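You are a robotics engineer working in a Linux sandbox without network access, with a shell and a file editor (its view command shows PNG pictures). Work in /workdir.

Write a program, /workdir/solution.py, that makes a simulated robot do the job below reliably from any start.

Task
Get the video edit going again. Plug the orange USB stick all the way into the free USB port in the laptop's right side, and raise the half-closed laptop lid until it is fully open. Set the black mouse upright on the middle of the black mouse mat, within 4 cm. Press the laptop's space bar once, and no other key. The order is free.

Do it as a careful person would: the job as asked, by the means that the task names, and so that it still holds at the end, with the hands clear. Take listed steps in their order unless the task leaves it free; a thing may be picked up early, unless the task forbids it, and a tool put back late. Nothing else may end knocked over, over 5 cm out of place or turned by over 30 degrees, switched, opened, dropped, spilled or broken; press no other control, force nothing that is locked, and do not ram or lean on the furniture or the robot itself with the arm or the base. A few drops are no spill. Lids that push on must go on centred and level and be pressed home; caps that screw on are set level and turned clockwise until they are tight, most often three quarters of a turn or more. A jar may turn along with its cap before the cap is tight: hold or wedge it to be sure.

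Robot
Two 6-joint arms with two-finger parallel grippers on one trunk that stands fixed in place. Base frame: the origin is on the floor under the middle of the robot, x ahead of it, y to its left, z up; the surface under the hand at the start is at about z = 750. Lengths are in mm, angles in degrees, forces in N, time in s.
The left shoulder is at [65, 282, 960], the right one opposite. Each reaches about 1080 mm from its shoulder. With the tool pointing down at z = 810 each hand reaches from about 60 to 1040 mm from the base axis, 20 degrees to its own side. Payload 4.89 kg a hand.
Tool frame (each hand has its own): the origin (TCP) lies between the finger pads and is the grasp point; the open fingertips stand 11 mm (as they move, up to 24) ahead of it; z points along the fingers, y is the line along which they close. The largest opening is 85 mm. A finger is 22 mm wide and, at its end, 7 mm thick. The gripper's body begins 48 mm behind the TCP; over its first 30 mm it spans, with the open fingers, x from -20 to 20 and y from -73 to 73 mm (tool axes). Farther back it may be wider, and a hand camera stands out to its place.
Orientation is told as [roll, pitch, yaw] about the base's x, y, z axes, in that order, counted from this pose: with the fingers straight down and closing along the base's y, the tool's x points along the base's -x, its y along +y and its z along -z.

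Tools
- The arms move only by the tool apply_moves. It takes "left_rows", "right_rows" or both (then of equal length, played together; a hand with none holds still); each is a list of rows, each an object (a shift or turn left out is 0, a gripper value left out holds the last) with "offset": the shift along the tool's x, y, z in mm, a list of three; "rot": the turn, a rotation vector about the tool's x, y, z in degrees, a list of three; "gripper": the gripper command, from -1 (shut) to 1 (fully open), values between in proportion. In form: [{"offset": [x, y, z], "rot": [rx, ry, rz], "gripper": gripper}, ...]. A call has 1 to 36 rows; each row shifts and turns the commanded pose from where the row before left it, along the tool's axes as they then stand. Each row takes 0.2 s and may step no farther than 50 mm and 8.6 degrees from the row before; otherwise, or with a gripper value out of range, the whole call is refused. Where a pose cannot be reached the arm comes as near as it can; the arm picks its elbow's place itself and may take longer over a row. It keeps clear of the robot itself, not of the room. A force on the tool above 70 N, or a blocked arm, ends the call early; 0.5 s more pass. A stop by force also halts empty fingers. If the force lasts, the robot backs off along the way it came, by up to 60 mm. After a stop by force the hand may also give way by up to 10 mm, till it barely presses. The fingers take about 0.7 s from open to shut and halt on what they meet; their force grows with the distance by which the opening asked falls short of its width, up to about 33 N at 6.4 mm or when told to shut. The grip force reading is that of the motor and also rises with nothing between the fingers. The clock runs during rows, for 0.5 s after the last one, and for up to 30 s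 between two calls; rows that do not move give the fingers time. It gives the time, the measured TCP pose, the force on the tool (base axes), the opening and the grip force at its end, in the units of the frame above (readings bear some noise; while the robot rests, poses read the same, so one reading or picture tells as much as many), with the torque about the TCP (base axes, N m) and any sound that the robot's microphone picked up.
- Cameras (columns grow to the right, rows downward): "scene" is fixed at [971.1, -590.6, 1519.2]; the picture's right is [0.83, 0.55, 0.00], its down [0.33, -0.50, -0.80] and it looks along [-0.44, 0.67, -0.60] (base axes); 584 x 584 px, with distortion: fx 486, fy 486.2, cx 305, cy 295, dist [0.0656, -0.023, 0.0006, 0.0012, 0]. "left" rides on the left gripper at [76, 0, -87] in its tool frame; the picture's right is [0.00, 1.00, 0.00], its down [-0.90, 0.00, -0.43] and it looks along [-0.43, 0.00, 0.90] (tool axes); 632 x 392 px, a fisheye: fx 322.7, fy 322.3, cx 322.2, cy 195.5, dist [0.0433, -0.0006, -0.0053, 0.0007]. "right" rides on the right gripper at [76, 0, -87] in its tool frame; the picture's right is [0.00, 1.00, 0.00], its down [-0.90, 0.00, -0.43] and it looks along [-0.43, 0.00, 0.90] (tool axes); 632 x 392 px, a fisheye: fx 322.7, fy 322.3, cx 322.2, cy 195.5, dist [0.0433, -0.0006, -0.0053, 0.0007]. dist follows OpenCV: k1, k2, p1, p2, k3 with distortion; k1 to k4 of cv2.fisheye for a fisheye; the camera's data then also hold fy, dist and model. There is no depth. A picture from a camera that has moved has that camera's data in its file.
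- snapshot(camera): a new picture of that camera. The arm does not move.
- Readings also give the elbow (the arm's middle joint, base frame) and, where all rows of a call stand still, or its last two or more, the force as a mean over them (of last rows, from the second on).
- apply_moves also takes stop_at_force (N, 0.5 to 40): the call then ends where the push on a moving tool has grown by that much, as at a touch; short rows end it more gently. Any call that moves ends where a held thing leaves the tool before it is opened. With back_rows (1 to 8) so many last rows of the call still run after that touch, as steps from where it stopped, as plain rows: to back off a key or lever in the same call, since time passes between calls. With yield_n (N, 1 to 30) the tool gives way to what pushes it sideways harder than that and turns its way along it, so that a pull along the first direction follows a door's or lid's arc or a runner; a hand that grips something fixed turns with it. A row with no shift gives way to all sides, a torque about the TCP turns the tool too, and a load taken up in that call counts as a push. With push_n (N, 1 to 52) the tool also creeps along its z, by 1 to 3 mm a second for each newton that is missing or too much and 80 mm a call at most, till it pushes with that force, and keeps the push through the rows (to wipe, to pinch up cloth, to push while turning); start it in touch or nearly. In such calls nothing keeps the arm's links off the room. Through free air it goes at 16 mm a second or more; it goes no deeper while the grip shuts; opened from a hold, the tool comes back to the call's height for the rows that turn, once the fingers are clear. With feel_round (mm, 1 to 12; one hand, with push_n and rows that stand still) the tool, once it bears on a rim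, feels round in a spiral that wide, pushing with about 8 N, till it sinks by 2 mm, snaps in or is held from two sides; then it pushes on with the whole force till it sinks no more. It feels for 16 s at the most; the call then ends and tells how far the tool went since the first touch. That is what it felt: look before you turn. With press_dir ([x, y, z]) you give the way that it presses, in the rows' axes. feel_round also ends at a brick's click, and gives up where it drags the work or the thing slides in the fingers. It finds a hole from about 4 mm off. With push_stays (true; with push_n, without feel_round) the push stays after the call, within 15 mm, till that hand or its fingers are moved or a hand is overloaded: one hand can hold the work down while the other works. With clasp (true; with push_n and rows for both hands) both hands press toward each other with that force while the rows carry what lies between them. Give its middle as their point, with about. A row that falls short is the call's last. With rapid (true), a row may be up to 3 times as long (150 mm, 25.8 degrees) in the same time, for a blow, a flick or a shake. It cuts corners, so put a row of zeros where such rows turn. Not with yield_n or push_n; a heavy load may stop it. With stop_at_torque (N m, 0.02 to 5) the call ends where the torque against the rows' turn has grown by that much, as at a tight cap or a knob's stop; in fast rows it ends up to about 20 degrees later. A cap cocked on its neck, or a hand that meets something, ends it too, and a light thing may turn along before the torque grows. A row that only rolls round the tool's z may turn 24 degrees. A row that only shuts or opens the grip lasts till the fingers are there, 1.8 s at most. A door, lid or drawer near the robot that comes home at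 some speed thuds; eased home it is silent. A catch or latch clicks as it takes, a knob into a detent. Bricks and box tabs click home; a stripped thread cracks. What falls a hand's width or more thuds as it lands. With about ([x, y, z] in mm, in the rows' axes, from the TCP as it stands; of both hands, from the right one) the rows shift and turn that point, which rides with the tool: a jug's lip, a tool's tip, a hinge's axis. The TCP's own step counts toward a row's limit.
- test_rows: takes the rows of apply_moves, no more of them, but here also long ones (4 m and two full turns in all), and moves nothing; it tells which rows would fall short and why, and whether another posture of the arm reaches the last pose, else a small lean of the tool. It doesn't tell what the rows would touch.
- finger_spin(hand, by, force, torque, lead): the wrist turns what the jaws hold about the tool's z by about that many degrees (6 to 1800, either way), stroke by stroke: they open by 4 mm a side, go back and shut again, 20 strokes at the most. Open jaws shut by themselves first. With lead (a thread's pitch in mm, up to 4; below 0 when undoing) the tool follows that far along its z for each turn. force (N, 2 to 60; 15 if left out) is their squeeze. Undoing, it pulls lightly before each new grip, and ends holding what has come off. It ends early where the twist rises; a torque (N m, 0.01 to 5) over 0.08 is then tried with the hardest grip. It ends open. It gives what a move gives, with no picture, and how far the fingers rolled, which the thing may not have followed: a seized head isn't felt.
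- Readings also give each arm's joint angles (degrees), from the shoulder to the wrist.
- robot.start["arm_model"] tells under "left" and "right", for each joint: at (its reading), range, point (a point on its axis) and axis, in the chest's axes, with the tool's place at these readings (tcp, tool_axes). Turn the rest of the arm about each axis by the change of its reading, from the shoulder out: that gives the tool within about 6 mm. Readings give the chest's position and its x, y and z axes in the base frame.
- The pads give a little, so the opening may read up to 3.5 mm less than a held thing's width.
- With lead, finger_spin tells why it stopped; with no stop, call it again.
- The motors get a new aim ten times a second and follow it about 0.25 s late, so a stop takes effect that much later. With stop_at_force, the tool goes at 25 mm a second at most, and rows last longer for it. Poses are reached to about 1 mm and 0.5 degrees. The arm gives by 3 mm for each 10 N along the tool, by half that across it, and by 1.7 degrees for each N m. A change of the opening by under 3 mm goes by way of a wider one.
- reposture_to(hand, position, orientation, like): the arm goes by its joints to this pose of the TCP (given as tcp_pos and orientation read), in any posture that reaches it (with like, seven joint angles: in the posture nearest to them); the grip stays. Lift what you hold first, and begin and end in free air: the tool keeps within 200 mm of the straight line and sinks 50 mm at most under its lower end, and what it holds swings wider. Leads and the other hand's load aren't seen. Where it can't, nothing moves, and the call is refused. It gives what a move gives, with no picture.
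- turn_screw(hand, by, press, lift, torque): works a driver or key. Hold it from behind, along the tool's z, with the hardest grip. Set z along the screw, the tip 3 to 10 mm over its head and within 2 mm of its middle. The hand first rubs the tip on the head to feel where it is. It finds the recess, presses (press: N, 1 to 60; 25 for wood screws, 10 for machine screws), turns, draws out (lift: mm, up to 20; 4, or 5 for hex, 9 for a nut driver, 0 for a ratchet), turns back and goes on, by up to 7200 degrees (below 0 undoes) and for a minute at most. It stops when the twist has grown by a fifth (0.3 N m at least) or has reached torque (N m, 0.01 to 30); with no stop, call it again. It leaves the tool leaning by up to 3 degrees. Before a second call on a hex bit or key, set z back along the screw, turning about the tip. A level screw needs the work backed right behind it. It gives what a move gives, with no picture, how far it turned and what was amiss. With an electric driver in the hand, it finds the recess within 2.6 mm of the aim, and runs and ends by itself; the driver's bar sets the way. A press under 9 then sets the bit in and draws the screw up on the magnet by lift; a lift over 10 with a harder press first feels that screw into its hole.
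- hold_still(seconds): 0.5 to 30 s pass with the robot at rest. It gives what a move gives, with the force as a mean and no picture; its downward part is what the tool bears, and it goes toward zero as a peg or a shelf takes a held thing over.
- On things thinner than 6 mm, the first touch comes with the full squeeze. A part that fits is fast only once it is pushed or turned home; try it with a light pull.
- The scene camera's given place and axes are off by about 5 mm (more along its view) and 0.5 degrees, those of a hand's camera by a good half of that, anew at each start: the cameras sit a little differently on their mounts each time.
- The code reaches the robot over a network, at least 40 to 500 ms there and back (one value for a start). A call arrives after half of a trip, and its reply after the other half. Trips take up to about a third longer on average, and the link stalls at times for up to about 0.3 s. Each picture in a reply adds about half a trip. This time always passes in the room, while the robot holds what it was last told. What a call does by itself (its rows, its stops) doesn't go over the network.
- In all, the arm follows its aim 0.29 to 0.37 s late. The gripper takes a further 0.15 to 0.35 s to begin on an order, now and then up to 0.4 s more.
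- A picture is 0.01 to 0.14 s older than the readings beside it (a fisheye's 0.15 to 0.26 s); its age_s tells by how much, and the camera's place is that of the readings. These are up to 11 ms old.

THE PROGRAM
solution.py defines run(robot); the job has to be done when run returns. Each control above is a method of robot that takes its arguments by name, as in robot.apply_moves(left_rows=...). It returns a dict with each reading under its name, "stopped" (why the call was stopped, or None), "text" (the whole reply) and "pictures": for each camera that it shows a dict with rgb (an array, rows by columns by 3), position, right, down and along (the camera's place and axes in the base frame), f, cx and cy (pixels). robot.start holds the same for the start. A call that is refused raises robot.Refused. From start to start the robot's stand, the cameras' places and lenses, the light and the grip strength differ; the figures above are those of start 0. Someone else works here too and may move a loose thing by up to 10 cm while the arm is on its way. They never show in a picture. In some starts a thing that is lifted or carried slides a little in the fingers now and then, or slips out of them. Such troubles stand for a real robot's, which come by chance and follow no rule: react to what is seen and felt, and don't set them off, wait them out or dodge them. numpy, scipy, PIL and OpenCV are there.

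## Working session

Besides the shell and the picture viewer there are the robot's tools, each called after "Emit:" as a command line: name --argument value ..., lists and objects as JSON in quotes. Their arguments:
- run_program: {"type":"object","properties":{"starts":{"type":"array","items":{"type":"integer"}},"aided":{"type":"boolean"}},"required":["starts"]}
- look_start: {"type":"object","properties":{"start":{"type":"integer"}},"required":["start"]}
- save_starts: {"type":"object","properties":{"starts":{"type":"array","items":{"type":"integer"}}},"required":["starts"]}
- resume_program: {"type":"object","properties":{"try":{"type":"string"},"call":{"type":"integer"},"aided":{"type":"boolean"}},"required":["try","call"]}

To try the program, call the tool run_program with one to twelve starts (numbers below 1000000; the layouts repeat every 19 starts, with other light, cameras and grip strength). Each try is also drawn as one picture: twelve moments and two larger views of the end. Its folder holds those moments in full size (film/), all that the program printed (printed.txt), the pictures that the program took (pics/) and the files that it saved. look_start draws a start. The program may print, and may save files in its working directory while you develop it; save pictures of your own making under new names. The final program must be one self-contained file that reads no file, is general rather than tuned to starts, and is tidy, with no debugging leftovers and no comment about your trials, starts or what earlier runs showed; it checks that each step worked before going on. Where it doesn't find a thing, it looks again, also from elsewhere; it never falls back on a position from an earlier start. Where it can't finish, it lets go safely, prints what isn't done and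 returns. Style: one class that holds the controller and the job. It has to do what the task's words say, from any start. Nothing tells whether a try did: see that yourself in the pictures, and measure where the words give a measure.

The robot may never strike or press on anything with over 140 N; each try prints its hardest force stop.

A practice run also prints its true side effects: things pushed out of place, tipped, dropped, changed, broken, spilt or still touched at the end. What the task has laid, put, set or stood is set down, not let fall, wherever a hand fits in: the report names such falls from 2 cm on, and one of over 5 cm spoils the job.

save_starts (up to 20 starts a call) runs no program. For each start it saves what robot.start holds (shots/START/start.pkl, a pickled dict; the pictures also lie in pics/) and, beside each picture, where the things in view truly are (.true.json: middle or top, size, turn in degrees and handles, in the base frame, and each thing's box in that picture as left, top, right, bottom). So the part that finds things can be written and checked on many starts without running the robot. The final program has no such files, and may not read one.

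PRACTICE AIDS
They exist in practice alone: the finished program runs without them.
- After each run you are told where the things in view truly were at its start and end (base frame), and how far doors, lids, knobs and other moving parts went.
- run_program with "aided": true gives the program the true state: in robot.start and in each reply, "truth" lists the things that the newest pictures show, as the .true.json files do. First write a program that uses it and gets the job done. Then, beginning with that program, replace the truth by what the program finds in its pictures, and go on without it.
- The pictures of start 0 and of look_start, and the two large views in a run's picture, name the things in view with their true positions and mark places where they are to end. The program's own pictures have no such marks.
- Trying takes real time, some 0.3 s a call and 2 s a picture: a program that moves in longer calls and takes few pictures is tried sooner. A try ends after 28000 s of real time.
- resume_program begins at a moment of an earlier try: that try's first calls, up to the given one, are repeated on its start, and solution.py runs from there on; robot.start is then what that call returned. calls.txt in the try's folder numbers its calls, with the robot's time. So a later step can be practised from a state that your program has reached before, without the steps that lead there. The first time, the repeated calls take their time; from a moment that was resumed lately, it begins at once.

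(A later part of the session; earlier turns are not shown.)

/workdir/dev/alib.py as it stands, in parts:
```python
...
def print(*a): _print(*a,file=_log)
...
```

Emit:
run_program --starts '[112,113,114,115,116,117,118,119,120,121,122,123]' --aided false

```text
start 112: the program ran to its end; ended at 179 s after 89 calls; force stops 0; side effects: none; picture: runs/039_start112/film.png
truly, at the start (base frame, mm): usb stick middle [537.0, -50.0, 754.0], turned 90.0 degrees; laptop lid middle [777.0, 250.0, 850.0], turned to 30.0 degrees (shut 0.0, open 108.0); computer mouse middle [435.0, -200.0, 761.0], turned -90.0 degrees; mouse mat top [701.0, -99.0, 753.0], turned -99.0 degrees; flask lid middle [550.0, -470.0, 922.0], turned -90.0 degrees; main mouse button middle [465.0, -186.0, 775.0], slid to -0.0 (shut 0.0, open 1.0); scroll wheel middle [467.0, -200.0, 775.0], turned to -0.0 degrees (shut 0.0, open 360.0); menu mouse button middle [465.0, -215.0, 774.0], slid to -0.0 (shut 0.0, open 1.0); mouse battery cover middle [411.0, -200.0, 775.0], turned -90.0 degrees; monitor screen middle [863.0, -331.0, 970.0], turned to -0.1 degrees (shut 0.0, open 20.0)
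truly, at the end (base frame, mm): usb stick middle [777.0, 55.0, 788.0], turned 0.0 degrees; laptop lid middle [942.0, 249.0, 893.0], turned to 135.0 degrees (shut 0.0, open 108.0); computer mouse middle [700.0, -102.0, 764.0], turned -90.0 degrees; mouse mat top [701.0, -99.0, 753.0], turned -99.0 degrees; space bar middle [759.0, 257.0, 788.0], slid to -0.0 (shut 0.0, open 1.0); flask lid middle [550.0, -470.0, 922.0], turned -90.0 degrees; mouse battery cover middle [676.0, -102.0, 778.0], turned -90.0 degrees; touchpad middle [700.0, 250.0, 776.0], slid to -0.0 (shut 0.0, open 1.0); coffee flask middle [550.0, -470.0, 837.0], turned -90.0 degrees; menu mouse button middle [729.0, -117.0, 777.0], slid to -0.0 (shut 0.0, open 1.0); second alt key middle [759.0, 194.0, 788.0], slid to -0.0 (shut 0.0, open 1.0); left arrow key middle [755.0, 157.0, 787.0], slid to -0.0 (shut 0.0, open 1.0); second control key middle [759.0, 175.0, 788.0], slid to -0.0 (shut 0.0, open 1.0); monitor screen middle [863.0, -331.0, 970.0], turned to -0.1 degrees (shut 0.0, open 20.0); scroll wheel middle [732.0, -101.0, 778.0], turned to -0.0 degrees (shut 0.0, open 360.0); down arrow key middle [755.0, 138.0, 787.0], slid to -0.0 (shut 0.0, open 1.0)
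truly, parts that move: laptop lid turns from 0 (shut) to 108 (open) degrees: 30 at the start, 30 to 135 on the way, 135 at the end; main mouse button slides from 0 (shut) to 1 (open) mm: -0 at the start, -0 to -0 on the way, -0 at the end; scroll wheel turns from 0 (shut) to 360 (open) degrees: -0 at the start, -0 to -0 on the way, -0 at the end; menu mouse button slides from 0 (shut) to 1 (open) mm: -0 at the start, -0 to -0 on the way, -0 at the end; monitor screen turns from 0 (shut) to 20 (open) degrees: -0.1 at the start, -0.1 to -0.1 on the way, -0.1 at the end; touchpad slides from 0 (shut) to 1 (open) mm: -0 at the start, -0 to -0 on the way, -0 at the end; right arrow key slides from 0 (shut) to 1 (open) mm: -0 at the start, -0 to -0 on the way, -0 at the end; end key slides from 0 (shut) to 1 (open) mm: -0 at the start, -0 to -0 on the way, -0 at the end
All four steps are done.

start 113: the program ran to its end; ended at 199 s after 94 calls; force stops 0; side effects: none; picture: runs/039_start113/film.png
truly, at the start (base frame, mm): usb stick middle [587.0, -50.0, 754.0], turned 90.0 degrees; laptop lid middle [827.0, 250.0, 850.0], turned to 30.0 degrees (shut 0.0, open 108.0); computer mouse middle [485.0, -200.0, 761.0], turned -90.0 degrees; mouse mat top [751.0, -99.0, 753.0], turned -99.0 degrees; flask lid middle [600.0, -470.0, 922.0], turned -90.0 degrees; main mouse button middle [515.0, -186.0, 775.0], slid to -0.0 (shut 0.0, open 1.0); scroll wheel middle [517.0, -200.0, 775.0], turned to -0.0 degrees (shut 0.0, open 360.0); mouse battery cover middle [461.0, -200.0, 775.0], turned -90.0 degrees; menu mouse button middle [515.0, -215.0, 774.0], slid to -0.0 (shut 0.0, open 1.0)
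truly, at the end (base frame, mm): usb stick middle [827.0, 55.0, 787.0], turned 0.0 degrees; laptop lid middle [992.0, 250.0, 893.0], turned to 135.0 degrees (shut 0.0, open 108.0); computer mouse middle [753.0, -99.0, 764.0], turned -90.0 degrees; mouse mat top [751.0, -99.0, 753.0], turned -98.0 degrees; space bar middle [809.0, 257.0, 788.0], slid to -0.0 (shut 0.0, open 1.0); flask lid middle [600.0, -470.0, 922.0], turned -90.0 degrees; coffee flask middle [600.0, -470.0, 837.0], turned -90.0 degrees; mouse battery cover middle [729.0, -99.0, 778.0], turned -90.0 degrees; touchpad middle [750.0, 250.0, 776.0], slid to -0.0 (shut 0.0, open 1.0); menu mouse button middle [782.0, -114.0, 777.0], slid to -0.0 (shut 0.0, open 1.0); left arrow key middle [805.0, 157.0, 787.0], slid to -0.0 (shut 0.0, open 1.0); second alt key middle [809.0, 194.0, 788.0], slid to -0.0 (shut 0.0, open 1.0); second control key middle [809.0, 176.0, 788.0], slid to -0.0 (shut 0.0, open 1.0); down arrow key middle [805.0, 139.0, 787.0], slid to -0.0 (shut 0.0, open 1.0); mouse mat middle [751.0, -99.0, 751.0], turned -98.0 degrees; scroll wheel middle [785.0, -99.0, 778.0], turned to -0.0 degrees (shut 0.0, open 360.0)
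truly, parts that move: laptop lid turns from 0 (shut) to 108 (open) degrees: 30 at the start, 30 to 135 on the way, 135 at the end; main mouse button slides from 0 (shut) to 1 (open) mm: -0 at the start, -0 to -0 on the way, -0 at the end; scroll wheel turns from 0 (shut) to 360 (open) degrees: -0 at the start, -0 to -0 on the way, -0 at the end; menu mouse button slides from 0 (shut) to 1 (open) mm: -0 at the start, -0 to -0 on the way, -0 at the end; touchpad slides from 0 (shut) to 1 (open) mm: -0 at the start, -0 to -0 on the way, -0 at the end; space bar slides from 0 (shut) to 1 (open) mm: -0 at the start, -0 to -0 on the way, -0 at the end; second alt key slides from 0 (shut) to 1 (open) mm: -0 at the start, -0 to -0 on the way, -0 at the end; second control key slides from 0 (shut) to 1 (open) mm: -0 at the start, -0 to -0 on the way, -0 at the end
All four steps are done.

start 114: the program ran to its end; ended at 225 s after 119 calls; force stops 0; side effects: none; picture: runs/039_start114/film.png
truly, at the start (base frame, mm): usb stick middle [587.0, -50.0, 754.0], turned 90.0 degrees; laptop lid middle [827.0, 250.0, 850.0], turned to 30.0 degrees (shut 0.0, open 108.0); computer mouse middle [485.0, -200.0, 761.0], turned -90.0 degrees; mouse mat top [751.0, -99.0, 753.0], turned -99.0 degrees; mouse battery cover middle [461.0, -200.0, 775.0], turned -90.0 degrees; main mouse button middle [515.0, -186.0, 775.0], slid to -0.0 (shut 0.0, open 1.0); scroll wheel middle [517.0, -200.0, 775.0], turned to -0.0 degrees (shut 0.0, open 360.0); menu mouse button middle [515.0, -215.0, 774.0], slid to -0.0 (shut 0.0, open 1.0); flask lid middle [600.0, -470.0, 922.0], turned -90.0 degrees
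truly, at the end (base frame, mm): usb stick middle [827.0, 55.0, 788.0], turned 0.0 degrees; laptop lid middle [993.0, 249.0, 893.0], turned to 135.0 degrees (shut 0.0, open 108.0); computer mouse middle [754.0, -101.0, 764.0], turned -90.0 degrees; mouse mat top [751.0, -99.0, 753.0], turned -99.0 degrees; space bar middle [810.0, 257.0, 788.0], slid to -0.0 (shut 0.0, open 1.0); flask lid middle [600.0, -470.0, 922.0], turned -90.0 degrees; coffee flask middle [600.0, -470.0, 837.0], turned -90.0 degrees; mouse battery cover middle [730.0, -101.0, 778.0], turned -90.0 degrees; touchpad middle [751.0, 250.0, 776.0], slid to -0.0 (shut 0.0, open 1.0); menu mouse button middle [784.0, -117.0, 777.0], slid to -0.0 (shut 0.0, open 1.0); left arrow key middle [805.0, 157.0, 787.0], slid to -0.0 (shut 0.0, open 1.0); second alt key middle [810.0, 194.0, 788.0], slid to -0.0 (shut 0.0, open 1.0); second control key middle [810.0, 176.0, 788.0], slid to -0.0 (shut 0.0, open 1.0); mouse mat middle [751.0, -99.0, 751.0], turned -99.0 degrees; down arrow key middle [805.0, 138.0, 787.0], slid to -0.0 (shut 0.0, open 1.0); scroll wheel middle [786.0, -102.0, 778.0], turned to -0.0 degrees (shut 0.0, open 360.0)
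truly, parts that move: laptop lid turns from 0 (shut) to 108 (open) degrees: 30 at the start, 30 to 135 on the way, 135 at the end; main mouse button slides from 0 (shut) to 1 (open) mm: -0 at the start, -0 to -0 on the way, -0 at the end; scroll wheel turns from 0 (shut) to 360 (open) degrees: -0 at the start, -0 to -0 on the way, -0 at the end; menu mouse button slides from 0 (shut) to 1 (open) mm: -0 at the start, -0 to -0 on the way, -0 at the end; touchpad slides from 0 (shut) to 1 (open) mm: -0 at the start, -0 to -0 on the way, -0 at the end; right arrow key slides from 0 (shut) to 1 (open) mm: -0 at the start, -0 to -0 on the way, -0 at the end; second shift key slides from 0 (shut) to 1 (open) mm: -0 at the start, -0 to -0 on the way, -0 at the end; enter key slides from 0 (shut) to 1 (open) mm: -0 at the start, -0 to -0 on the way, -0 at the end
plug_stick: the stick slid in the fingers
All four steps are done.

start 115: the program ran to its end; ended at 158 s after 90 calls; force stops 0; side effects: none; picture: runs/039_start115/film.png
truly, at the start (base frame, mm): usb stick middle [537.0, -100.0, 754.0], turned 90.0 degrees; laptop lid middle [777.0, 200.0, 850.0], turned to 30.0 degrees (shut 0.0, open 108.0); computer mouse middle [435.0, -250.0, 761.0], turned -90.0 degrees; mouse mat top [701.0, -149.0, 753.0], turned -99.0 degrees; monitor screen middle [863.0, -381.0, 970.0], turned to -0.1 degrees (shut 0.0, open 20.0); flask lid middle [550.0, -520.0, 922.0], turned -90.0 degrees; scroll wheel middle [467.0, -250.0, 775.0], turned to -0.0 degrees (shut 0.0, open 360.0); menu mouse button middle [465.0, -265.0, 774.0], slid to -0.0 (shut 0.0, open 1.0); main mouse button middle [465.0, -236.0, 775.0], slid to -0.0 (shut 0.0, open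 1.0); coffee flask middle [550.0, -520.0, 837.0], turned -90.0 degrees; mouse battery cover middle [411.0, -250.0, 775.0], turned -90.0 degrees; touchpad middle [699.0, 200.0, 776.0], slid to -0.0 (shut 0.0, open 1.0); monitor neck middle [900.0, -387.0, 871.0], turned to 0.0 degrees (shut 0.0, open -30.0); night mode button middle [725.0, -589.0, 888.0], slid to -0.0 (shut 0.0, open 1.0); mouse mat middle [701.0, -149.0, 751.0], turned -99.0 degrees; monitor power button middle [725.0, -589.0, 865.0], slid to -0.0 (shut 0.0, open 1.0)
truly, at the end (base frame, mm): usb stick middle [777.0, 5.0, 788.0], turned 0.0 degrees; laptop lid middle [942.0, 199.0, 893.0], turned to 135.0 degrees (shut 0.0, open 108.0); computer mouse middle [701.0, -152.0, 764.0], turned -90.0 degrees; mouse mat top [701.0, -149.0, 753.0], turned -99.0 degrees; space bar middle [759.0, 207.0, 788.0], slid to -0.0 (shut 0.0, open 1.0); flask lid middle [550.0, -520.0, 922.0], turned -90.0 degrees; mouse battery cover middle [677.0, -152.0, 778.0], turned -90.0 degrees; touchpad middle [700.0, 200.0, 776.0], slid to -0.0 (shut 0.0, open 1.0); menu mouse button middle [731.0, -167.0, 777.0], slid to -0.0 (shut 0.0, open 1.0); scroll wheel middle [733.0, -152.0, 778.0], turned to -0.0 degrees (shut 0.0, open 360.0); main mouse button middle [731.0, -138.0, 778.0], slid to -0.0 (shut 0.0, open 1.0); mouse mat middle [701.0, -149.0, 751.0], turned -99.0 degrees; second alt key middle [759.0, 144.0, 788.0], slid to -0.0 (shut 0.0, open 1.0); alt key middle [759.0, 269.0, 788.0], slid to -0.0 (shut 0.0, open 1.0); laptop middle [766.0, 200.0, 781.0], turned -90.0 degrees; second control key middle [759.0, 125.0, 788.0], slid to -0.0 (shut 0.0, open 1.0)
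truly, parts that move: laptop lid turns from 0 (shut) to 108 (open) degrees: 30 at the start, 30 to 135 on the way, 135 at the end; monitor screen turns from 0 (shut) to 20 (open) degrees: -0.1 at the start, -0.1 to -0.1 on the way, -0.1 at the end; scroll wheel turns from 0 (shut) to 360 (open) degrees: -0 at the start, -0 to -0 on the way, -0 at the end; menu mouse button slides from 0 (shut) to 1 (open) mm: -0 at the start, -0 to -0 on the way, -0 at the end; main mouse button slides from 0 (shut) to 1 (open) mm: -0 at the start, -0 to -0 on the way, -0 at the end; touchpad slides from 0 (shut) to 1 (open) mm: -0 at the start, -0 to -0 on the way, -0 at the end; monitor neck turns from 0 (shut) to -30 (open) degrees: 0 at the start, 0 to 0 on the way, 0 at the end; night mode button slides from 0 (shut) to 1 (open) mm: -0 at the start, -0 to -0 on the way, -0 at the end
All four steps are done.

start 116: the program ran to its end; ended at 167 s after 91 calls; force stops 0; side effects: none; picture: runs/039_start116/film.png
truly, at the start (base frame, mm): usb stick middle [537.0, -50.0, 754.0], turned 90.0 degrees; laptop lid middle [777.0, 250.0, 850.0], turned to 30.0 degrees (shut 0.0, open 108.0); computer mouse middle [435.0, -200.0, 761.0], turned -90.0 degrees; mouse mat top [701.0, -99.0, 753.0], turned -99.0 degrees
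truly, at the end (base frame, mm): usb stick middle [777.0, 55.0, 787.0], turned 0.0 degrees; laptop lid middle [942.0, 250.0, 893.0], turned to 135.0 degrees (shut 0.0, open 108.0); computer mouse middle [701.0, -99.0, 764.0], turned -90.0 degrees; mouse mat top [701.0, -99.0, 753.0], turned -99.0 degrees; space bar middle [759.0, 257.0, 788.0], slid to -0.0 (shut 0.0, open 1.0); flask lid middle [550.0, -470.0, 922.0], turned -90.0 degrees; mouse battery cover middle [677.0, -99.0, 778.0], turned -90.0 degrees; touchpad middle [700.0, 250.0, 776.0], slid to -0.0 (shut 0.0, open 1.0); coffee flask middle [550.0, -470.0, 837.0], turned -90.0 degrees; menu mouse button middle [731.0, -114.0, 777.0], slid to -0.0 (shut 0.0, open 1.0); monitor screen middle [863.0, -331.0, 970.0], turned to -0.1 degrees (shut 0.0, open 20.0); second alt key middle [759.0, 194.0, 788.0], slid to -0.0 (shut 0.0, open 1.0); left arrow key middle [755.0, 157.0, 787.0], slid to -0.0 (shut 0.0, open 1.0); second control key middle [759.0, 176.0, 788.0], slid to -0.0 (shut 0.0, open 1.0); scroll wheel middle [733.0, -99.0, 778.0], turned to -0.0 degrees (shut 0.0, open 360.0); down arrow key middle [755.0, 138.0, 787.0], slid to -0.0 (shut 0.0, open 1.0)
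truly, parts that move: laptop lid turns from 0 (shut) to 108 (open) degrees: 30 at the start, 30 to 135 on the way, 135 at the end; touchpad slides from 0 (shut) to 1 (open) mm: -0 at the start, -0 to -0 on the way, -0 at the end; space bar slides from 0 (shut) to 1 (open) mm: -0 at the start, -0 to -0 on the way, -0 at the end; second alt key slides from 0 (shut) to 1 (open) mm: -0 at the start, -0 to -0 on the way, -0 at the end; alt key slides from 0 (shut) to 1 (open) mm: -0 at the start, -0 to -0 on the way, -0 at the end; second control key slides from 0 (shut) to 1 (open) mm: -0 at the start, -0 to -0 on the way, -0 at the end; letter n key slides from 0 (shut) to 1 (open) mm: -0 at the start, -0 to -0 on the way, -0 at the end; letter b key slides from 0 (shut) to 1 (open) mm: -0 at the start, -0 to -0 on the way, -0 at the end
All four steps are done.

start 117: the program ran to its end; ended at 173 s after 91 calls; force stops 0; side effects: none; picture: runs/039_start117/film.png
truly, at the start (base frame, mm): usb stick middle [587.0, -50.0, 754.0], turned 90.0 degrees; laptop lid middle [827.0, 250.0, 850.0], turned to 30.0 degrees (shut 0.0, open 108.0); computer mouse middle [485.0, -200.0, 761.0], turned -90.0 degrees; mouse mat top [751.0, -99.0, 753.0], turned -99.0 degrees; flask lid middle [600.0, -470.0, 922.0], turned -90.0 degrees; mouse battery cover middle [461.0, -200.0, 775.0], turned -90.0 degrees; scroll wheel middle [517.0, -200.0, 775.0], turned to -0.0 degrees (shut 0.0, open 360.0); main mouse button middle [515.0, -186.0, 775.0], slid to -0.0 (shut 0.0, open 1.0); menu mouse button middle [515.0, -215.0, 774.0], slid to -0.0 (shut 0.0, open 1.0); touchpad middle [749.0, 250.0, 776.0], slid to -0.0 (shut 0.0, open 1.0)
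truly, at the end (base frame, mm): usb stick middle [826.0, 55.0, 788.0], turned 0.0 degrees; laptop lid middle [992.0, 250.0, 893.0], turned to 135.0 degrees (shut 0.0, open 108.0); computer mouse middle [752.0, -100.0, 764.0], turned -90.0 degrees; mouse mat top [751.0, -99.0, 753.0], turned -99.0 degrees; space bar middle [809.0, 257.0, 788.0], slid to -0.0 (shut 0.0, open 1.0); flask lid middle [600.0, -470.0, 922.0], turned -90.0 degrees; coffee flask middle [600.0, -470.0, 837.0], turned -90.0 degrees; mouse battery cover middle [728.0, -100.0, 778.0], turned -90.0 degrees; touchpad middle [750.0, 251.0, 776.0], slid to -0.0 (shut 0.0, open 1.0); menu mouse button middle [781.0, -115.0, 777.0], slid to -0.0 (shut 0.0, open 1.0); left arrow key middle [804.0, 157.0, 787.0], slid to -0.0 (shut 0.0, open 1.0); second alt key middle [809.0, 195.0, 788.0], slid to -0.0 (shut 0.0, open 1.0); second control key middle [809.0, 176.0, 788.0], slid to -0.0 (shut 0.0, open 1.0); down arrow key middle [804.0, 139.0, 787.0], slid to -0.0 (shut 0.0, open 1.0); scroll wheel middle [784.0, -100.0, 778.0], turned to -0.0 degrees (shut 0.0, open 360.0); mouse mat middle [751.0, -99.0, 751.0], turned -99.0 degrees
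truly, parts that move: laptop lid turns from 0 (shut) to 108 (open) degrees: 30 at the start, 30 to 135 on the way, 135 at the end; scroll wheel turns from 0 (shut) to 360 (open) degrees: -0 at the start, -0 to -0 on the way, -0 at the end; main mouse button slides from 0 (shut) to 1 (open) mm: -0 at the start, -0 to -0 on the way, -0 at the end; menu mouse button slides from 0 (shut) to 1 (open) mm: -0 at the start, -0 to -0 on the way, -0 at the end; touchpad slides from 0 (shut) to 1 (open) mm: -0 at the start, -0 to -0 on the way, -0 at the end; control key slides from 0 (shut) to 1 (open) mm: -0 at the start, -0 to -0 on the way, -0 at the end; shift key slides from 0 (shut) to 1 (open) mm: -0 at the start, -0 to -0 on the way, -0 at the end; space bar slides from 0 (shut) to 1 (open) mm: -0 at the start, -0 to -0 on the way, -0 at the end
All four steps are done.

start 118: the program ran to its end; ended at 237 s after 127 calls; force stops 0; side effects: none; picture: runs/039_start118/film.png
truly, at the start (base frame, mm): usb stick middle [537.0, -100.0, 754.0], turned 90.0 degrees; laptop lid middle [777.0, 200.0, 850.0], turned to 30.0 degrees (shut 0.0, open 108.0); computer mouse middle [435.0, -250.0, 761.0], turned -90.0 degrees; mouse mat top [701.0, -149.0, 753.0], turned -99.0 degrees
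truly, at the end (base frame, mm): usb stick middle [777.0, 4.0, 788.0], turned -1.0 degrees; laptop lid middle [943.0, 199.0, 893.0], turned to 135.0 degrees (shut 0.0, open 108.0); computer mouse middle [702.0, -149.0, 764.0], turned -90.0 degrees; mouse mat top [701.0, -149.0, 753.0], turned -99.0 degrees; space bar middle [760.0, 207.0, 788.0], slid to -0.0 (shut 0.0, open 1.0); flask lid middle [550.0, -520.0, 922.0], turned -90.0 degrees; mouse battery cover middle [679.0, -149.0, 778.0], turned -90.0 degrees; touchpad middle [701.0, 200.0, 776.0], slid to -0.0 (shut 0.0, open 1.0); menu mouse button middle [732.0, -164.0, 777.0], slid to -0.0 (shut 0.0, open 1.0); scroll wheel middle [734.0, -149.0, 778.0], turned to -0.0 degrees (shut 0.0, open 360.0); main mouse button middle [732.0, -135.0, 778.0], slid to -0.0 (shut 0.0, open 1.0); mouse mat middle [701.0, -149.0, 751.0], turned -99.0 degrees; second alt key middle [760.0, 144.0, 788.0], slid to -0.0 (shut 0.0, open 1.0); alt key middle [761.0, 270.0, 788.0], slid to -0.0 (shut 0.0, open 1.0); laptop middle [767.0, 200.0, 781.0], turned -90.0 degrees; second control key middle [760.0, 125.0, 788.0], slid to -0.0 (shut 0.0, open 1.0)
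truly, parts that move: laptop lid turns from 0 (shut) to 108 (open) degrees: 30 at the start, 30 to 135 on the way, 135 at the end; touchpad slides from 0 (shut) to 1 (open) mm: -0 at the start, -0 to -0 on the way, -0 at the end; space bar slides from 0 (shut) to 1 (open) mm: -0 at the start, -0 to -0 on the way, -0 at the end; control key slides from 0 (shut) to 1 (open) mm: -0 at the start, -0 to -0 on the way, -0 at the end; second alt key slides from 0 (shut) to 1 (open) mm: -0 at the start, -0 to -0 on the way, -0 at the end; second control key slides from 0 (shut) to 1 (open) mm: -0 at the start, -0 to -0 on the way, -0 at the end; alt key slides from 0 (shut) to 1 (open) mm: -0 at the start, -0 to -0 on the way, -0 at the end; letter n key slides from 0 (shut) to 1 (open) mm: -0 at the start, -0 to -0 on the way, -0 at the end
plug_stick: the stick slid in the fingers
All four steps are done.

start 119: the program ran to its end; ended at 182 s after 92 calls; force stops 0; side effects: none; picture: runs/039_start119/film.png
truly, at the start (base frame, mm): usb stick middle [537.0, -50.0, 754.0], turned 90.0 degrees; laptop lid middle [777.0, 250.0, 850.0], turned to 30.0 degrees (shut 0.0, open 108.0); computer mouse middle [435.0, -200.0, 761.0], turned -90.0 degrees; mouse mat top [701.0, -99.0, 753.0], turned -99.0 degrees; flask lid middle [550.0, -470.0, 922.0], turned -90.0 degrees; main mouse button middle [465.0, -186.0, 775.0], slid to -0.0 (shut 0.0, open 1.0); scroll wheel middle [467.0, -200.0, 775.0], turned to -0.0 degrees (shut 0.0, open 360.0); menu mouse button middle [465.0, -215.0, 774.0], slid to -0.0 (shut 0.0, open 1.0); mouse battery cover middle [411.0, -200.0, 775.0], turned -90.0 degrees; monitor screen middle [863.0, -331.0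, 970.0], turned to -0.1 degrees (shut 0.0, open 20.0)
truly, at the end (base frame, mm): usb stick middle [780.0, 56.0, 788.0], turned 0.0 degrees; laptop lid middle [943.0, 252.0, 893.0], turned to 135.0 degrees (shut 0.0, open 108.0); computer mouse middle [699.0, -100.0, 764.0], turned -90.0 degrees; mouse mat top [701.0, -99.0, 753.0], turned -99.0 degrees; space bar middle [760.0, 258.0, 788.0], slid to -0.0 (shut 0.0, open 1.0); flask lid middle [550.0, -470.0, 922.0], turned -90.0 degrees; mouse battery cover middle [675.0, -100.0, 778.0], turned -90.0 degrees; touchpad middle [701.0, 251.0, 776.0], slid to -0.0 (shut 0.0, open 1.0); coffee flask middle [550.0, -470.0, 837.0], turned -90.0 degrees; menu mouse button middle [729.0, -115.0, 777.0], slid to -0.0 (shut 0.0, open 1.0); monitor screen middle [863.0, -331.0, 970.0], turned to -0.1 degrees (shut 0.0, open 20.0); scroll wheel middle [731.0, -100.0, 778.0], turned to -0.0 degrees (shut 0.0, open 360.0); second alt key middle [761.0, 195.0, 788.0], slid to -0.0 (shut 0.0, open 1.0); left arrow key middle [756.0, 158.0, 787.0], slid to -0.0 (shut 0.0, open 1.0); second control key middle [761.0, 176.0, 788.0], slid to -0.0 (shut 0.0, open 1.0); main mouse button middle [728.0, -86.0, 778.0], slid to -0.0 (shut 0.0, open 1.0)
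truly, parts that move: laptop lid turns from 0 (shut) to 108 (open) degrees: 30 at the start, 30 to 135 on the way, 135 at the end; main mouse button slides from 0 (shut) to 1 (open) mm: -0 at the start, -0 to -0 on the way, -0 at the end; scroll wheel turns from 0 (shut) to 360 (open) degrees: -0 at the start, -0 to -0 on the way, -0 at the end; menu mouse button slides from 0 (shut) to 1 (open) mm: -0 at the start, -0 to -0 on the way, -0 at the end; monitor screen turns from 0 (shut) to 20 (open) degrees: -0.1 at the start, -0.1 to -0.1 on the way, -0.1 at the end; touchpad slides from 0 (shut) to 1 (open) mm: -0 at the start, -0 to -0 on the way, -0 at the end; space bar slides from 0 (shut) to 1 (open) mm: -0 at the start, -0 to -0 on the way, -0 at the end; control key slides from 0 (shut) to 1 (open) mm: -0 at the start, -0 to -0 on the way, -0 at the end
All four steps are done.

start 120: the program ran to its end; ended at 186 s after 92 calls; force stops 0; side effects: none; picture: runs/039_start120/film.png
truly, at the start (base frame, mm): usb stick middle [587.0, -50.0, 754.0], turned 90.0 degrees; laptop lid middle [827.0, 250.0, 850.0], turned to 30.0 degrees (shut 0.0, open 108.0); computer mouse middle [485.0, -200.0, 761.0], turned -90.0 degrees; mouse mat top [751.0, -99.0, 753.0], turned -99.0 degrees
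truly, at the end (base frame, mm): usb stick middle [829.0, 55.0, 788.0], turned 0.0 degrees; laptop lid middle [993.0, 251.0, 893.0], turned to 135.0 degrees (shut 0.0, open 108.0); computer mouse middle [749.0, -100.0, 764.0], turned -90.0 degrees; mouse mat top [751.0, -99.0, 753.0], turned -99.0 degrees; space bar middle [810.0, 258.0, 788.0], slid to -0.0 (shut 0.0, open 1.0); flask lid middle [600.0, -470.0, 922.0], turned -90.0 degrees; coffee flask middle [600.0, -470.0, 837.0], turned -90.0 degrees; mouse battery cover middle [726.0, -100.0, 778.0], turned -90.0 degrees; touchpad middle [751.0, 250.0, 776.0], slid to -0.0 (shut 0.0, open 1.0); menu mouse button middle [779.0, -115.0, 777.0], slid to -0.0 (shut 0.0, open 1.0); scroll wheel middle [781.0, -100.0, 778.0], turned to -0.0 degrees (shut 0.0, open 360.0); left arrow key middle [806.0, 158.0, 787.0], slid to -0.0 (shut 0.0, open 1.0); second alt key middle [810.0, 195.0, 788.0], slid to -0.0 (shut 0.0, open 1.0); mouse mat middle [751.0, -99.0, 751.0], turned -99.0 degrees; main mouse button middle [779.0, -86.0, 778.0], slid to -0.0 (shut 0.0, open 1.0); second control key middle [811.0, 176.0, 788.0], slid to -0.0 (shut 0.0, open 1.0)
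truly, parts that move: laptop lid turns from 0 (shut) to 108 (open) degrees: 30 at the start, 30 to 135 on the way, 135 at the end; touchpad slides from 0 (shut) to 1 (open) mm: -0 at the start, -0 to -0 on the way, -0 at the end; space bar slides from 0 (shut) to 1 (open) mm: -0 at the start, -0 to -0 on the way, -0 at the end; second alt key slides from 0 (shut) to 1 (open) mm: -0 at the start, -0 to -0 on the way, -0 at the end; second control key slides from 0 (shut) to 1 (open) mm: -0 at the start, -0 to -0 on the way, -0 at the end; alt key slides from 0 (shut) to 1 (open) mm: -0 at the start, -0 to -0 on the way, -0 at the end; menu key slides from 0 (shut) to 1 (open) mm: -0 at the start, -0 to -0 on the way, -0 at the end; second shift key slides from 0 (shut) to 1 (open) mm: -0 at the start, -0 to -0 on the way, -0 at the end
All four steps are done.

start 121: the program ran to its end; ended at 186 s after 95 calls; force stops 0; side effects: none; picture: runs/039_start121/film.png
truly, at the start (base frame, mm): usb stick middle [537.0, -100.0, 754.0], turned 90.0 degrees; laptop lid middle [777.0, 200.0, 850.0], turned to 30.0 degrees (shut 0.0, open 108.0); computer mouse middle [435.0, -250.0, 761.0], turned -90.0 degrees; mouse mat top [701.0, -149.0, 753.0], turned -99.0 degrees; main mouse button middle [465.0, -236.0, 775.0], slid to -0.0 (shut 0.0, open 1.0); mouse battery cover middle [411.0, -250.0, 775.0], turned -90.0 degrees; scroll wheel middle [467.0, -250.0, 775.0], turned to -0.0 degrees (shut 0.0, open 360.0); touchpad middle [699.0, 200.0, 776.0], slid to -0.0 (shut 0.0, open 1.0); menu mouse button middle [465.0, -265.0, 774.0], slid to -0.0 (shut 0.0, open 1.0)
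truly, at the end (base frame, mm): usb stick middle [779.0, 6.0, 789.0], turned 0.0 degrees; laptop lid middle [943.0, 202.0, 893.0], turned to 135.0 degrees (shut 0.0, open 108.0); computer mouse middle [700.0, -150.0, 764.0], turned -90.0 degrees; mouse mat top [701.0, -149.0, 753.0], turned -98.0 degrees; space bar middle [760.0, 208.0, 788.0], slid to -0.0 (shut 0.0, open 1.0); flask lid middle [550.0, -520.0, 922.0], turned -90.0 degrees; mouse battery cover middle [677.0, -150.0, 778.0], turned -90.0 degrees; touchpad middle [701.0, 201.0, 776.0], slid to -0.0 (shut 0.0, open 1.0); menu mouse button middle [730.0, -165.0, 777.0], slid to -0.0 (shut 0.0, open 1.0); scroll wheel middle [732.0, -150.0, 778.0], turned to -0.0 degrees (shut 0.0, open 360.0); main mouse button middle [730.0, -136.0, 778.0], slid to -0.0 (shut 0.0, open 1.0); mouse mat middle [701.0, -149.0, 751.0], turned -98.0 degrees; second alt key middle [761.0, 145.0, 788.0], slid to -0.0 (shut 0.0, open 1.0); alt key middle [760.0, 271.0, 788.0], slid to -0.0 (shut 0.0, open 1.0); laptop middle [767.0, 201.0, 781.0], turned -90.0 degrees; second control key middle [761.0, 127.0, 788.0], slid to -0.0 (shut 0.0, open 1.0)
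truly, parts that move: laptop lid turns from 0 (shut) to 108 (open) degrees: 30 at the start, 30 to 135 on the way, 135 at the end; main mouse button slides from 0 (shut) to 1 (open) mm: -0 at the start, -0 to -0 on the way, -0 at the end; scroll wheel turns from 0 (shut) to 360 (open) degrees: -0 at the start, -0 to -0 on the way, -0 at the end; touchpad slides from 0 (shut) to 1 (open) mm: -0 at the start, -0 to -0 on the way, -0 at the end; menu mouse button slides from 0 (shut) to 1 (open) mm: -0 at the start, -0 to -0 on the way, -0 at the end; right arrow key slides from 0 (shut) to 1 (open) mm: -0 at the start, -0 to -0 on the way, -0 at the end; second shift key slides from 0 (shut) to 1 (open) mm: -0 at the start, -0 to -0 on the way, -0 at the end; space bar slides from 0 (shut) to 1 (open) mm: -0 at the start, -0 to -0 on the way, -0 at the end
All four steps are done.

start 122: the program ran to its end; ended at 184 s after 96 calls; force stops 0; side effects: none; picture: runs/039_start122/film.png
truly, at the start (base frame, mm): usb stick middle [537.0, -50.0, 754.0], turned 90.0 degrees; laptop lid middle [777.0, 250.0, 850.0], turned to 30.0 degrees (shut 0.0, open 108.0); computer mouse middle [435.0, -200.0, 761.0], turned -90.0 degrees; mouse mat top [701.0, -99.0, 753.0], turned -99.0 degrees; flask lid middle [550.0, -470.0, 922.0], turned -90.0 degrees; main mouse button middle [465.0, -186.0, 775.0], slid to -0.0 (shut 0.0, open 1.0); scroll wheel middle [467.0, -200.0, 775.0], turned to -0.0 degrees (shut 0.0, open 360.0); menu mouse button middle [465.0, -215.0, 774.0], slid to -0.0 (shut 0.0, open 1.0); monitor screen middle [863.0, -331.0, 970.0], turned to -0.1 degrees (shut 0.0, open 20.0); mouse battery cover middle [411.0, -200.0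, 775.0], turned -90.0 degrees
truly, at the end (base frame, mm): usb stick middle [776.0, 57.0, 788.0], turned 0.0 degrees; laptop lid middle [942.0, 251.0, 893.0], turned to 135.0 degrees (shut 0.0, open 108.0); computer mouse middle [700.0, -98.0, 764.0], turned -89.0 degrees; mouse mat top [701.0, -99.0, 753.0], turned -99.0 degrees; space bar middle [760.0, 260.0, 788.0], slid to -0.0 (shut 0.0, open 1.0); flask lid middle [550.0, -470.0, 922.0], turned -90.0 degrees; mouse battery cover middle [676.0, -98.0, 778.0], turned -89.0 degrees; touchpad middle [700.0, 253.0, 776.0], slid to -0.0 (shut 0.0, open 1.0); coffee flask middle [550.0, -470.0, 837.0], turned -90.0 degrees; left arrow key middle [755.0, 160.0, 787.0], slid to -0.0 (shut 0.0, open 1.0); second alt key middle [759.0, 197.0, 788.0], slid to -0.0 (shut 0.0, open 1.0); second control key middle [759.0, 178.0, 788.0], slid to -0.0 (shut 0.0, open 1.0); menu mouse button middle [730.0, -112.0, 777.0], slid to -0.0 (shut 0.0, open 1.0); monitor screen middle [863.0, -331.0, 970.0], turned to -0.1 degrees (shut 0.0, open 20.0); down arrow key middle [754.0, 141.0, 787.0], slid to -0.0 (shut 0.0, open 1.0); home key middle [763.0, 160.0, 789.0], slid to -0.0 (shut 0.0, open 1.0)
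truly, parts that move: laptop lid turns from 0 (shut) to 108 (open) degrees: 30 at the start, 30 to 135 on the way, 135 at the end; main mouse button slides from 0 (shut) to 1 (open) mm: -0 at the start, -0 to -0 on the way, -0 at the end; scroll wheel turns from 0 (shut) to 360 (open) degrees: -0 at the start, -0 to -0 on the way, -0 at the end; menu mouse button slides from 0 (shut) to 1 (open) mm: -0 at the start, -0 to -0 on the way, -0 at the end; monitor screen turns from 0 (shut) to 20 (open) degrees: -0.1 at the start, -0.1 to -0.1 on the way, -0.1 at the end; touchpad slides from 0 (shut) to 1 (open) mm: -0 at the start, -0 to -0 on the way, -0 at the end; space bar slides from 0 (shut) to 1 (open) mm: -0 at the start, -0 to -0 on the way, -0 at the end; second alt key slides from 0 (shut) to 1 (open) mm: -0 at the start, -0 to -0 on the way, -0 at the end
All four steps are done.

start 123: the program ran to its end; ended at 166 s after 94 calls; force stops 0; side effects: none; picture: runs/039_start123/film.png
truly, at the start (base frame, mm): usb stick middle [587.0, -50.0, 754.0], turned 90.0 degrees; laptop lid middle [827.0, 250.0, 850.0], turned to 30.0 degrees (shut 0.0, open 108.0); computer mouse middle [485.0, -200.0, 761.0], turned -90.0 degrees; mouse mat top [751.0, -99.0, 753.0], turned -99.0 degrees; mouse battery cover middle [461.0, -200.0, 775.0], turned -90.0 degrees; main mouse button middle [515.0, -186.0, 775.0], slid to -0.0 (shut 0.0, open 1.0); scroll wheel middle [517.0, -200.0, 775.0], turned to -0.0 degrees (shut 0.0, open 360.0)
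truly, at the end (base frame, mm): usb stick middle [827.0, 55.0, 788.0], turned 0.0 degrees; laptop lid middle [992.0, 250.0, 893.0], turned to 135.0 degrees (shut 0.0, open 108.0); computer mouse middle [750.0, -98.0, 764.0], turned -90.0 degrees; mouse mat top [751.0, -99.0, 753.0], turned -99.0 degrees; space bar middle [809.0, 257.0, 788.0], slid to -0.0 (shut 0.0, open 1.0); flask lid middle [600.0, -470.0, 922.0], turned -90.0 degrees; coffee flask middle [600.0, -470.0, 837.0], turned -90.0 degrees; mouse battery cover middle [727.0, -98.0, 778.0], turned -90.0 degrees; touchpad middle [750.0, 250.0, 776.0], slid to -0.0 (shut 0.0, open 1.0); menu mouse button middle [780.0, -113.0, 777.0], slid to -0.0 (shut 0.0, open 1.0); scroll wheel middle [782.0, -98.0, 778.0], turned to -0.0 degrees (shut 0.0, open 360.0); mouse mat middle [751.0, -99.0, 751.0], turned -99.0 degrees; left arrow key middle [805.0, 157.0, 787.0], slid to -0.0 (shut 0.0, open 1.0); main mouse button middle [780.0, -84.0, 778.0], slid to -0.0 (shut 0.0, open 1.0); second alt key middle [809.0, 194.0, 788.0], slid to -0.0 (shut 0.0, open 1.0); second control key middle [809.0, 176.0, 788.0], slid to -0.0 (shut 0.0, open 1.0)
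truly, parts that move: laptop lid turns from 0 (shut) to 108 (open) degrees: 30 at the start, 30 to 135 on the way, 135 at the end; main mouse button slides from 0 (shut) to 1 (open) mm: -0 at the start, -0 to -0 on the way, -0 at the end; scroll wheel turns from 0 (shut) to 360 (open) degrees: -0 at the start, -0 to -0 on the way, -0 at the end; touchpad slides from 0 (shut) to 1 (open) mm: -0 at the start, -0 to -0 on the way, -0 at the end; second shift key slides from 0 (shut) to 1 (open) mm: -0 at the start, -0 to -0 on the way, -0 at the end; enter key slides from 0 (shut) to 1 (open) mm: -0 at the start, -0 to -0 on the way, -0 at the end; space bar slides from 0 (shut) to 1 (open) mm: -0 at the start, -0 to -0 on the way, -0 at the end; second alt key slides from 0 (shut) to 1 (open) mm: -0 at the start, -0 to -0 on the way, -0 at the end
All four steps are done.
```

```bash
cd /workdir && md5sum solution.py dev/job.py && wc -l solution.py && python -c "import ast;ast.parse(open('solution.py').read());print('ok')" && ls runs | tail -15 && grep -n "open(\|truth\|pickle\|imwrite" solution.py
```

```text
74810c02bdb09341b63803b8cd9b3ad9  solution.py
74810c02bdb09341b63803b8cd9b3ad9  dev/job.py
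687 solution.py
ok
036_start109
037_start103
038_start103
039_start112
039_start113
039_start114
039_start115
039_start116
039_start117
039_start118
039_start119
039_start120
039_start121
039_start122
039_start123
```

View /workdir/runs/039_start123/film.png

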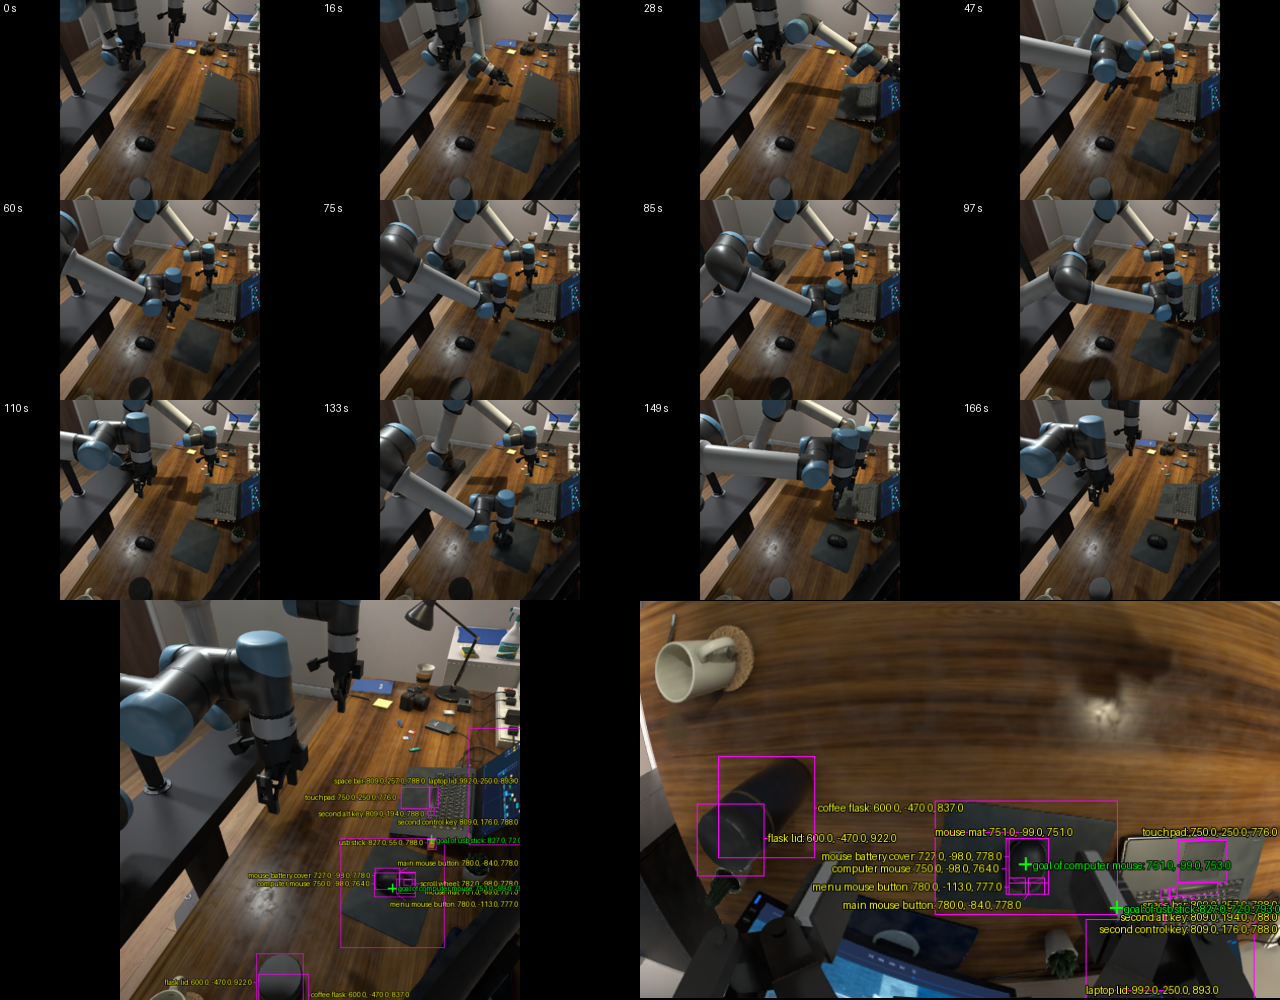

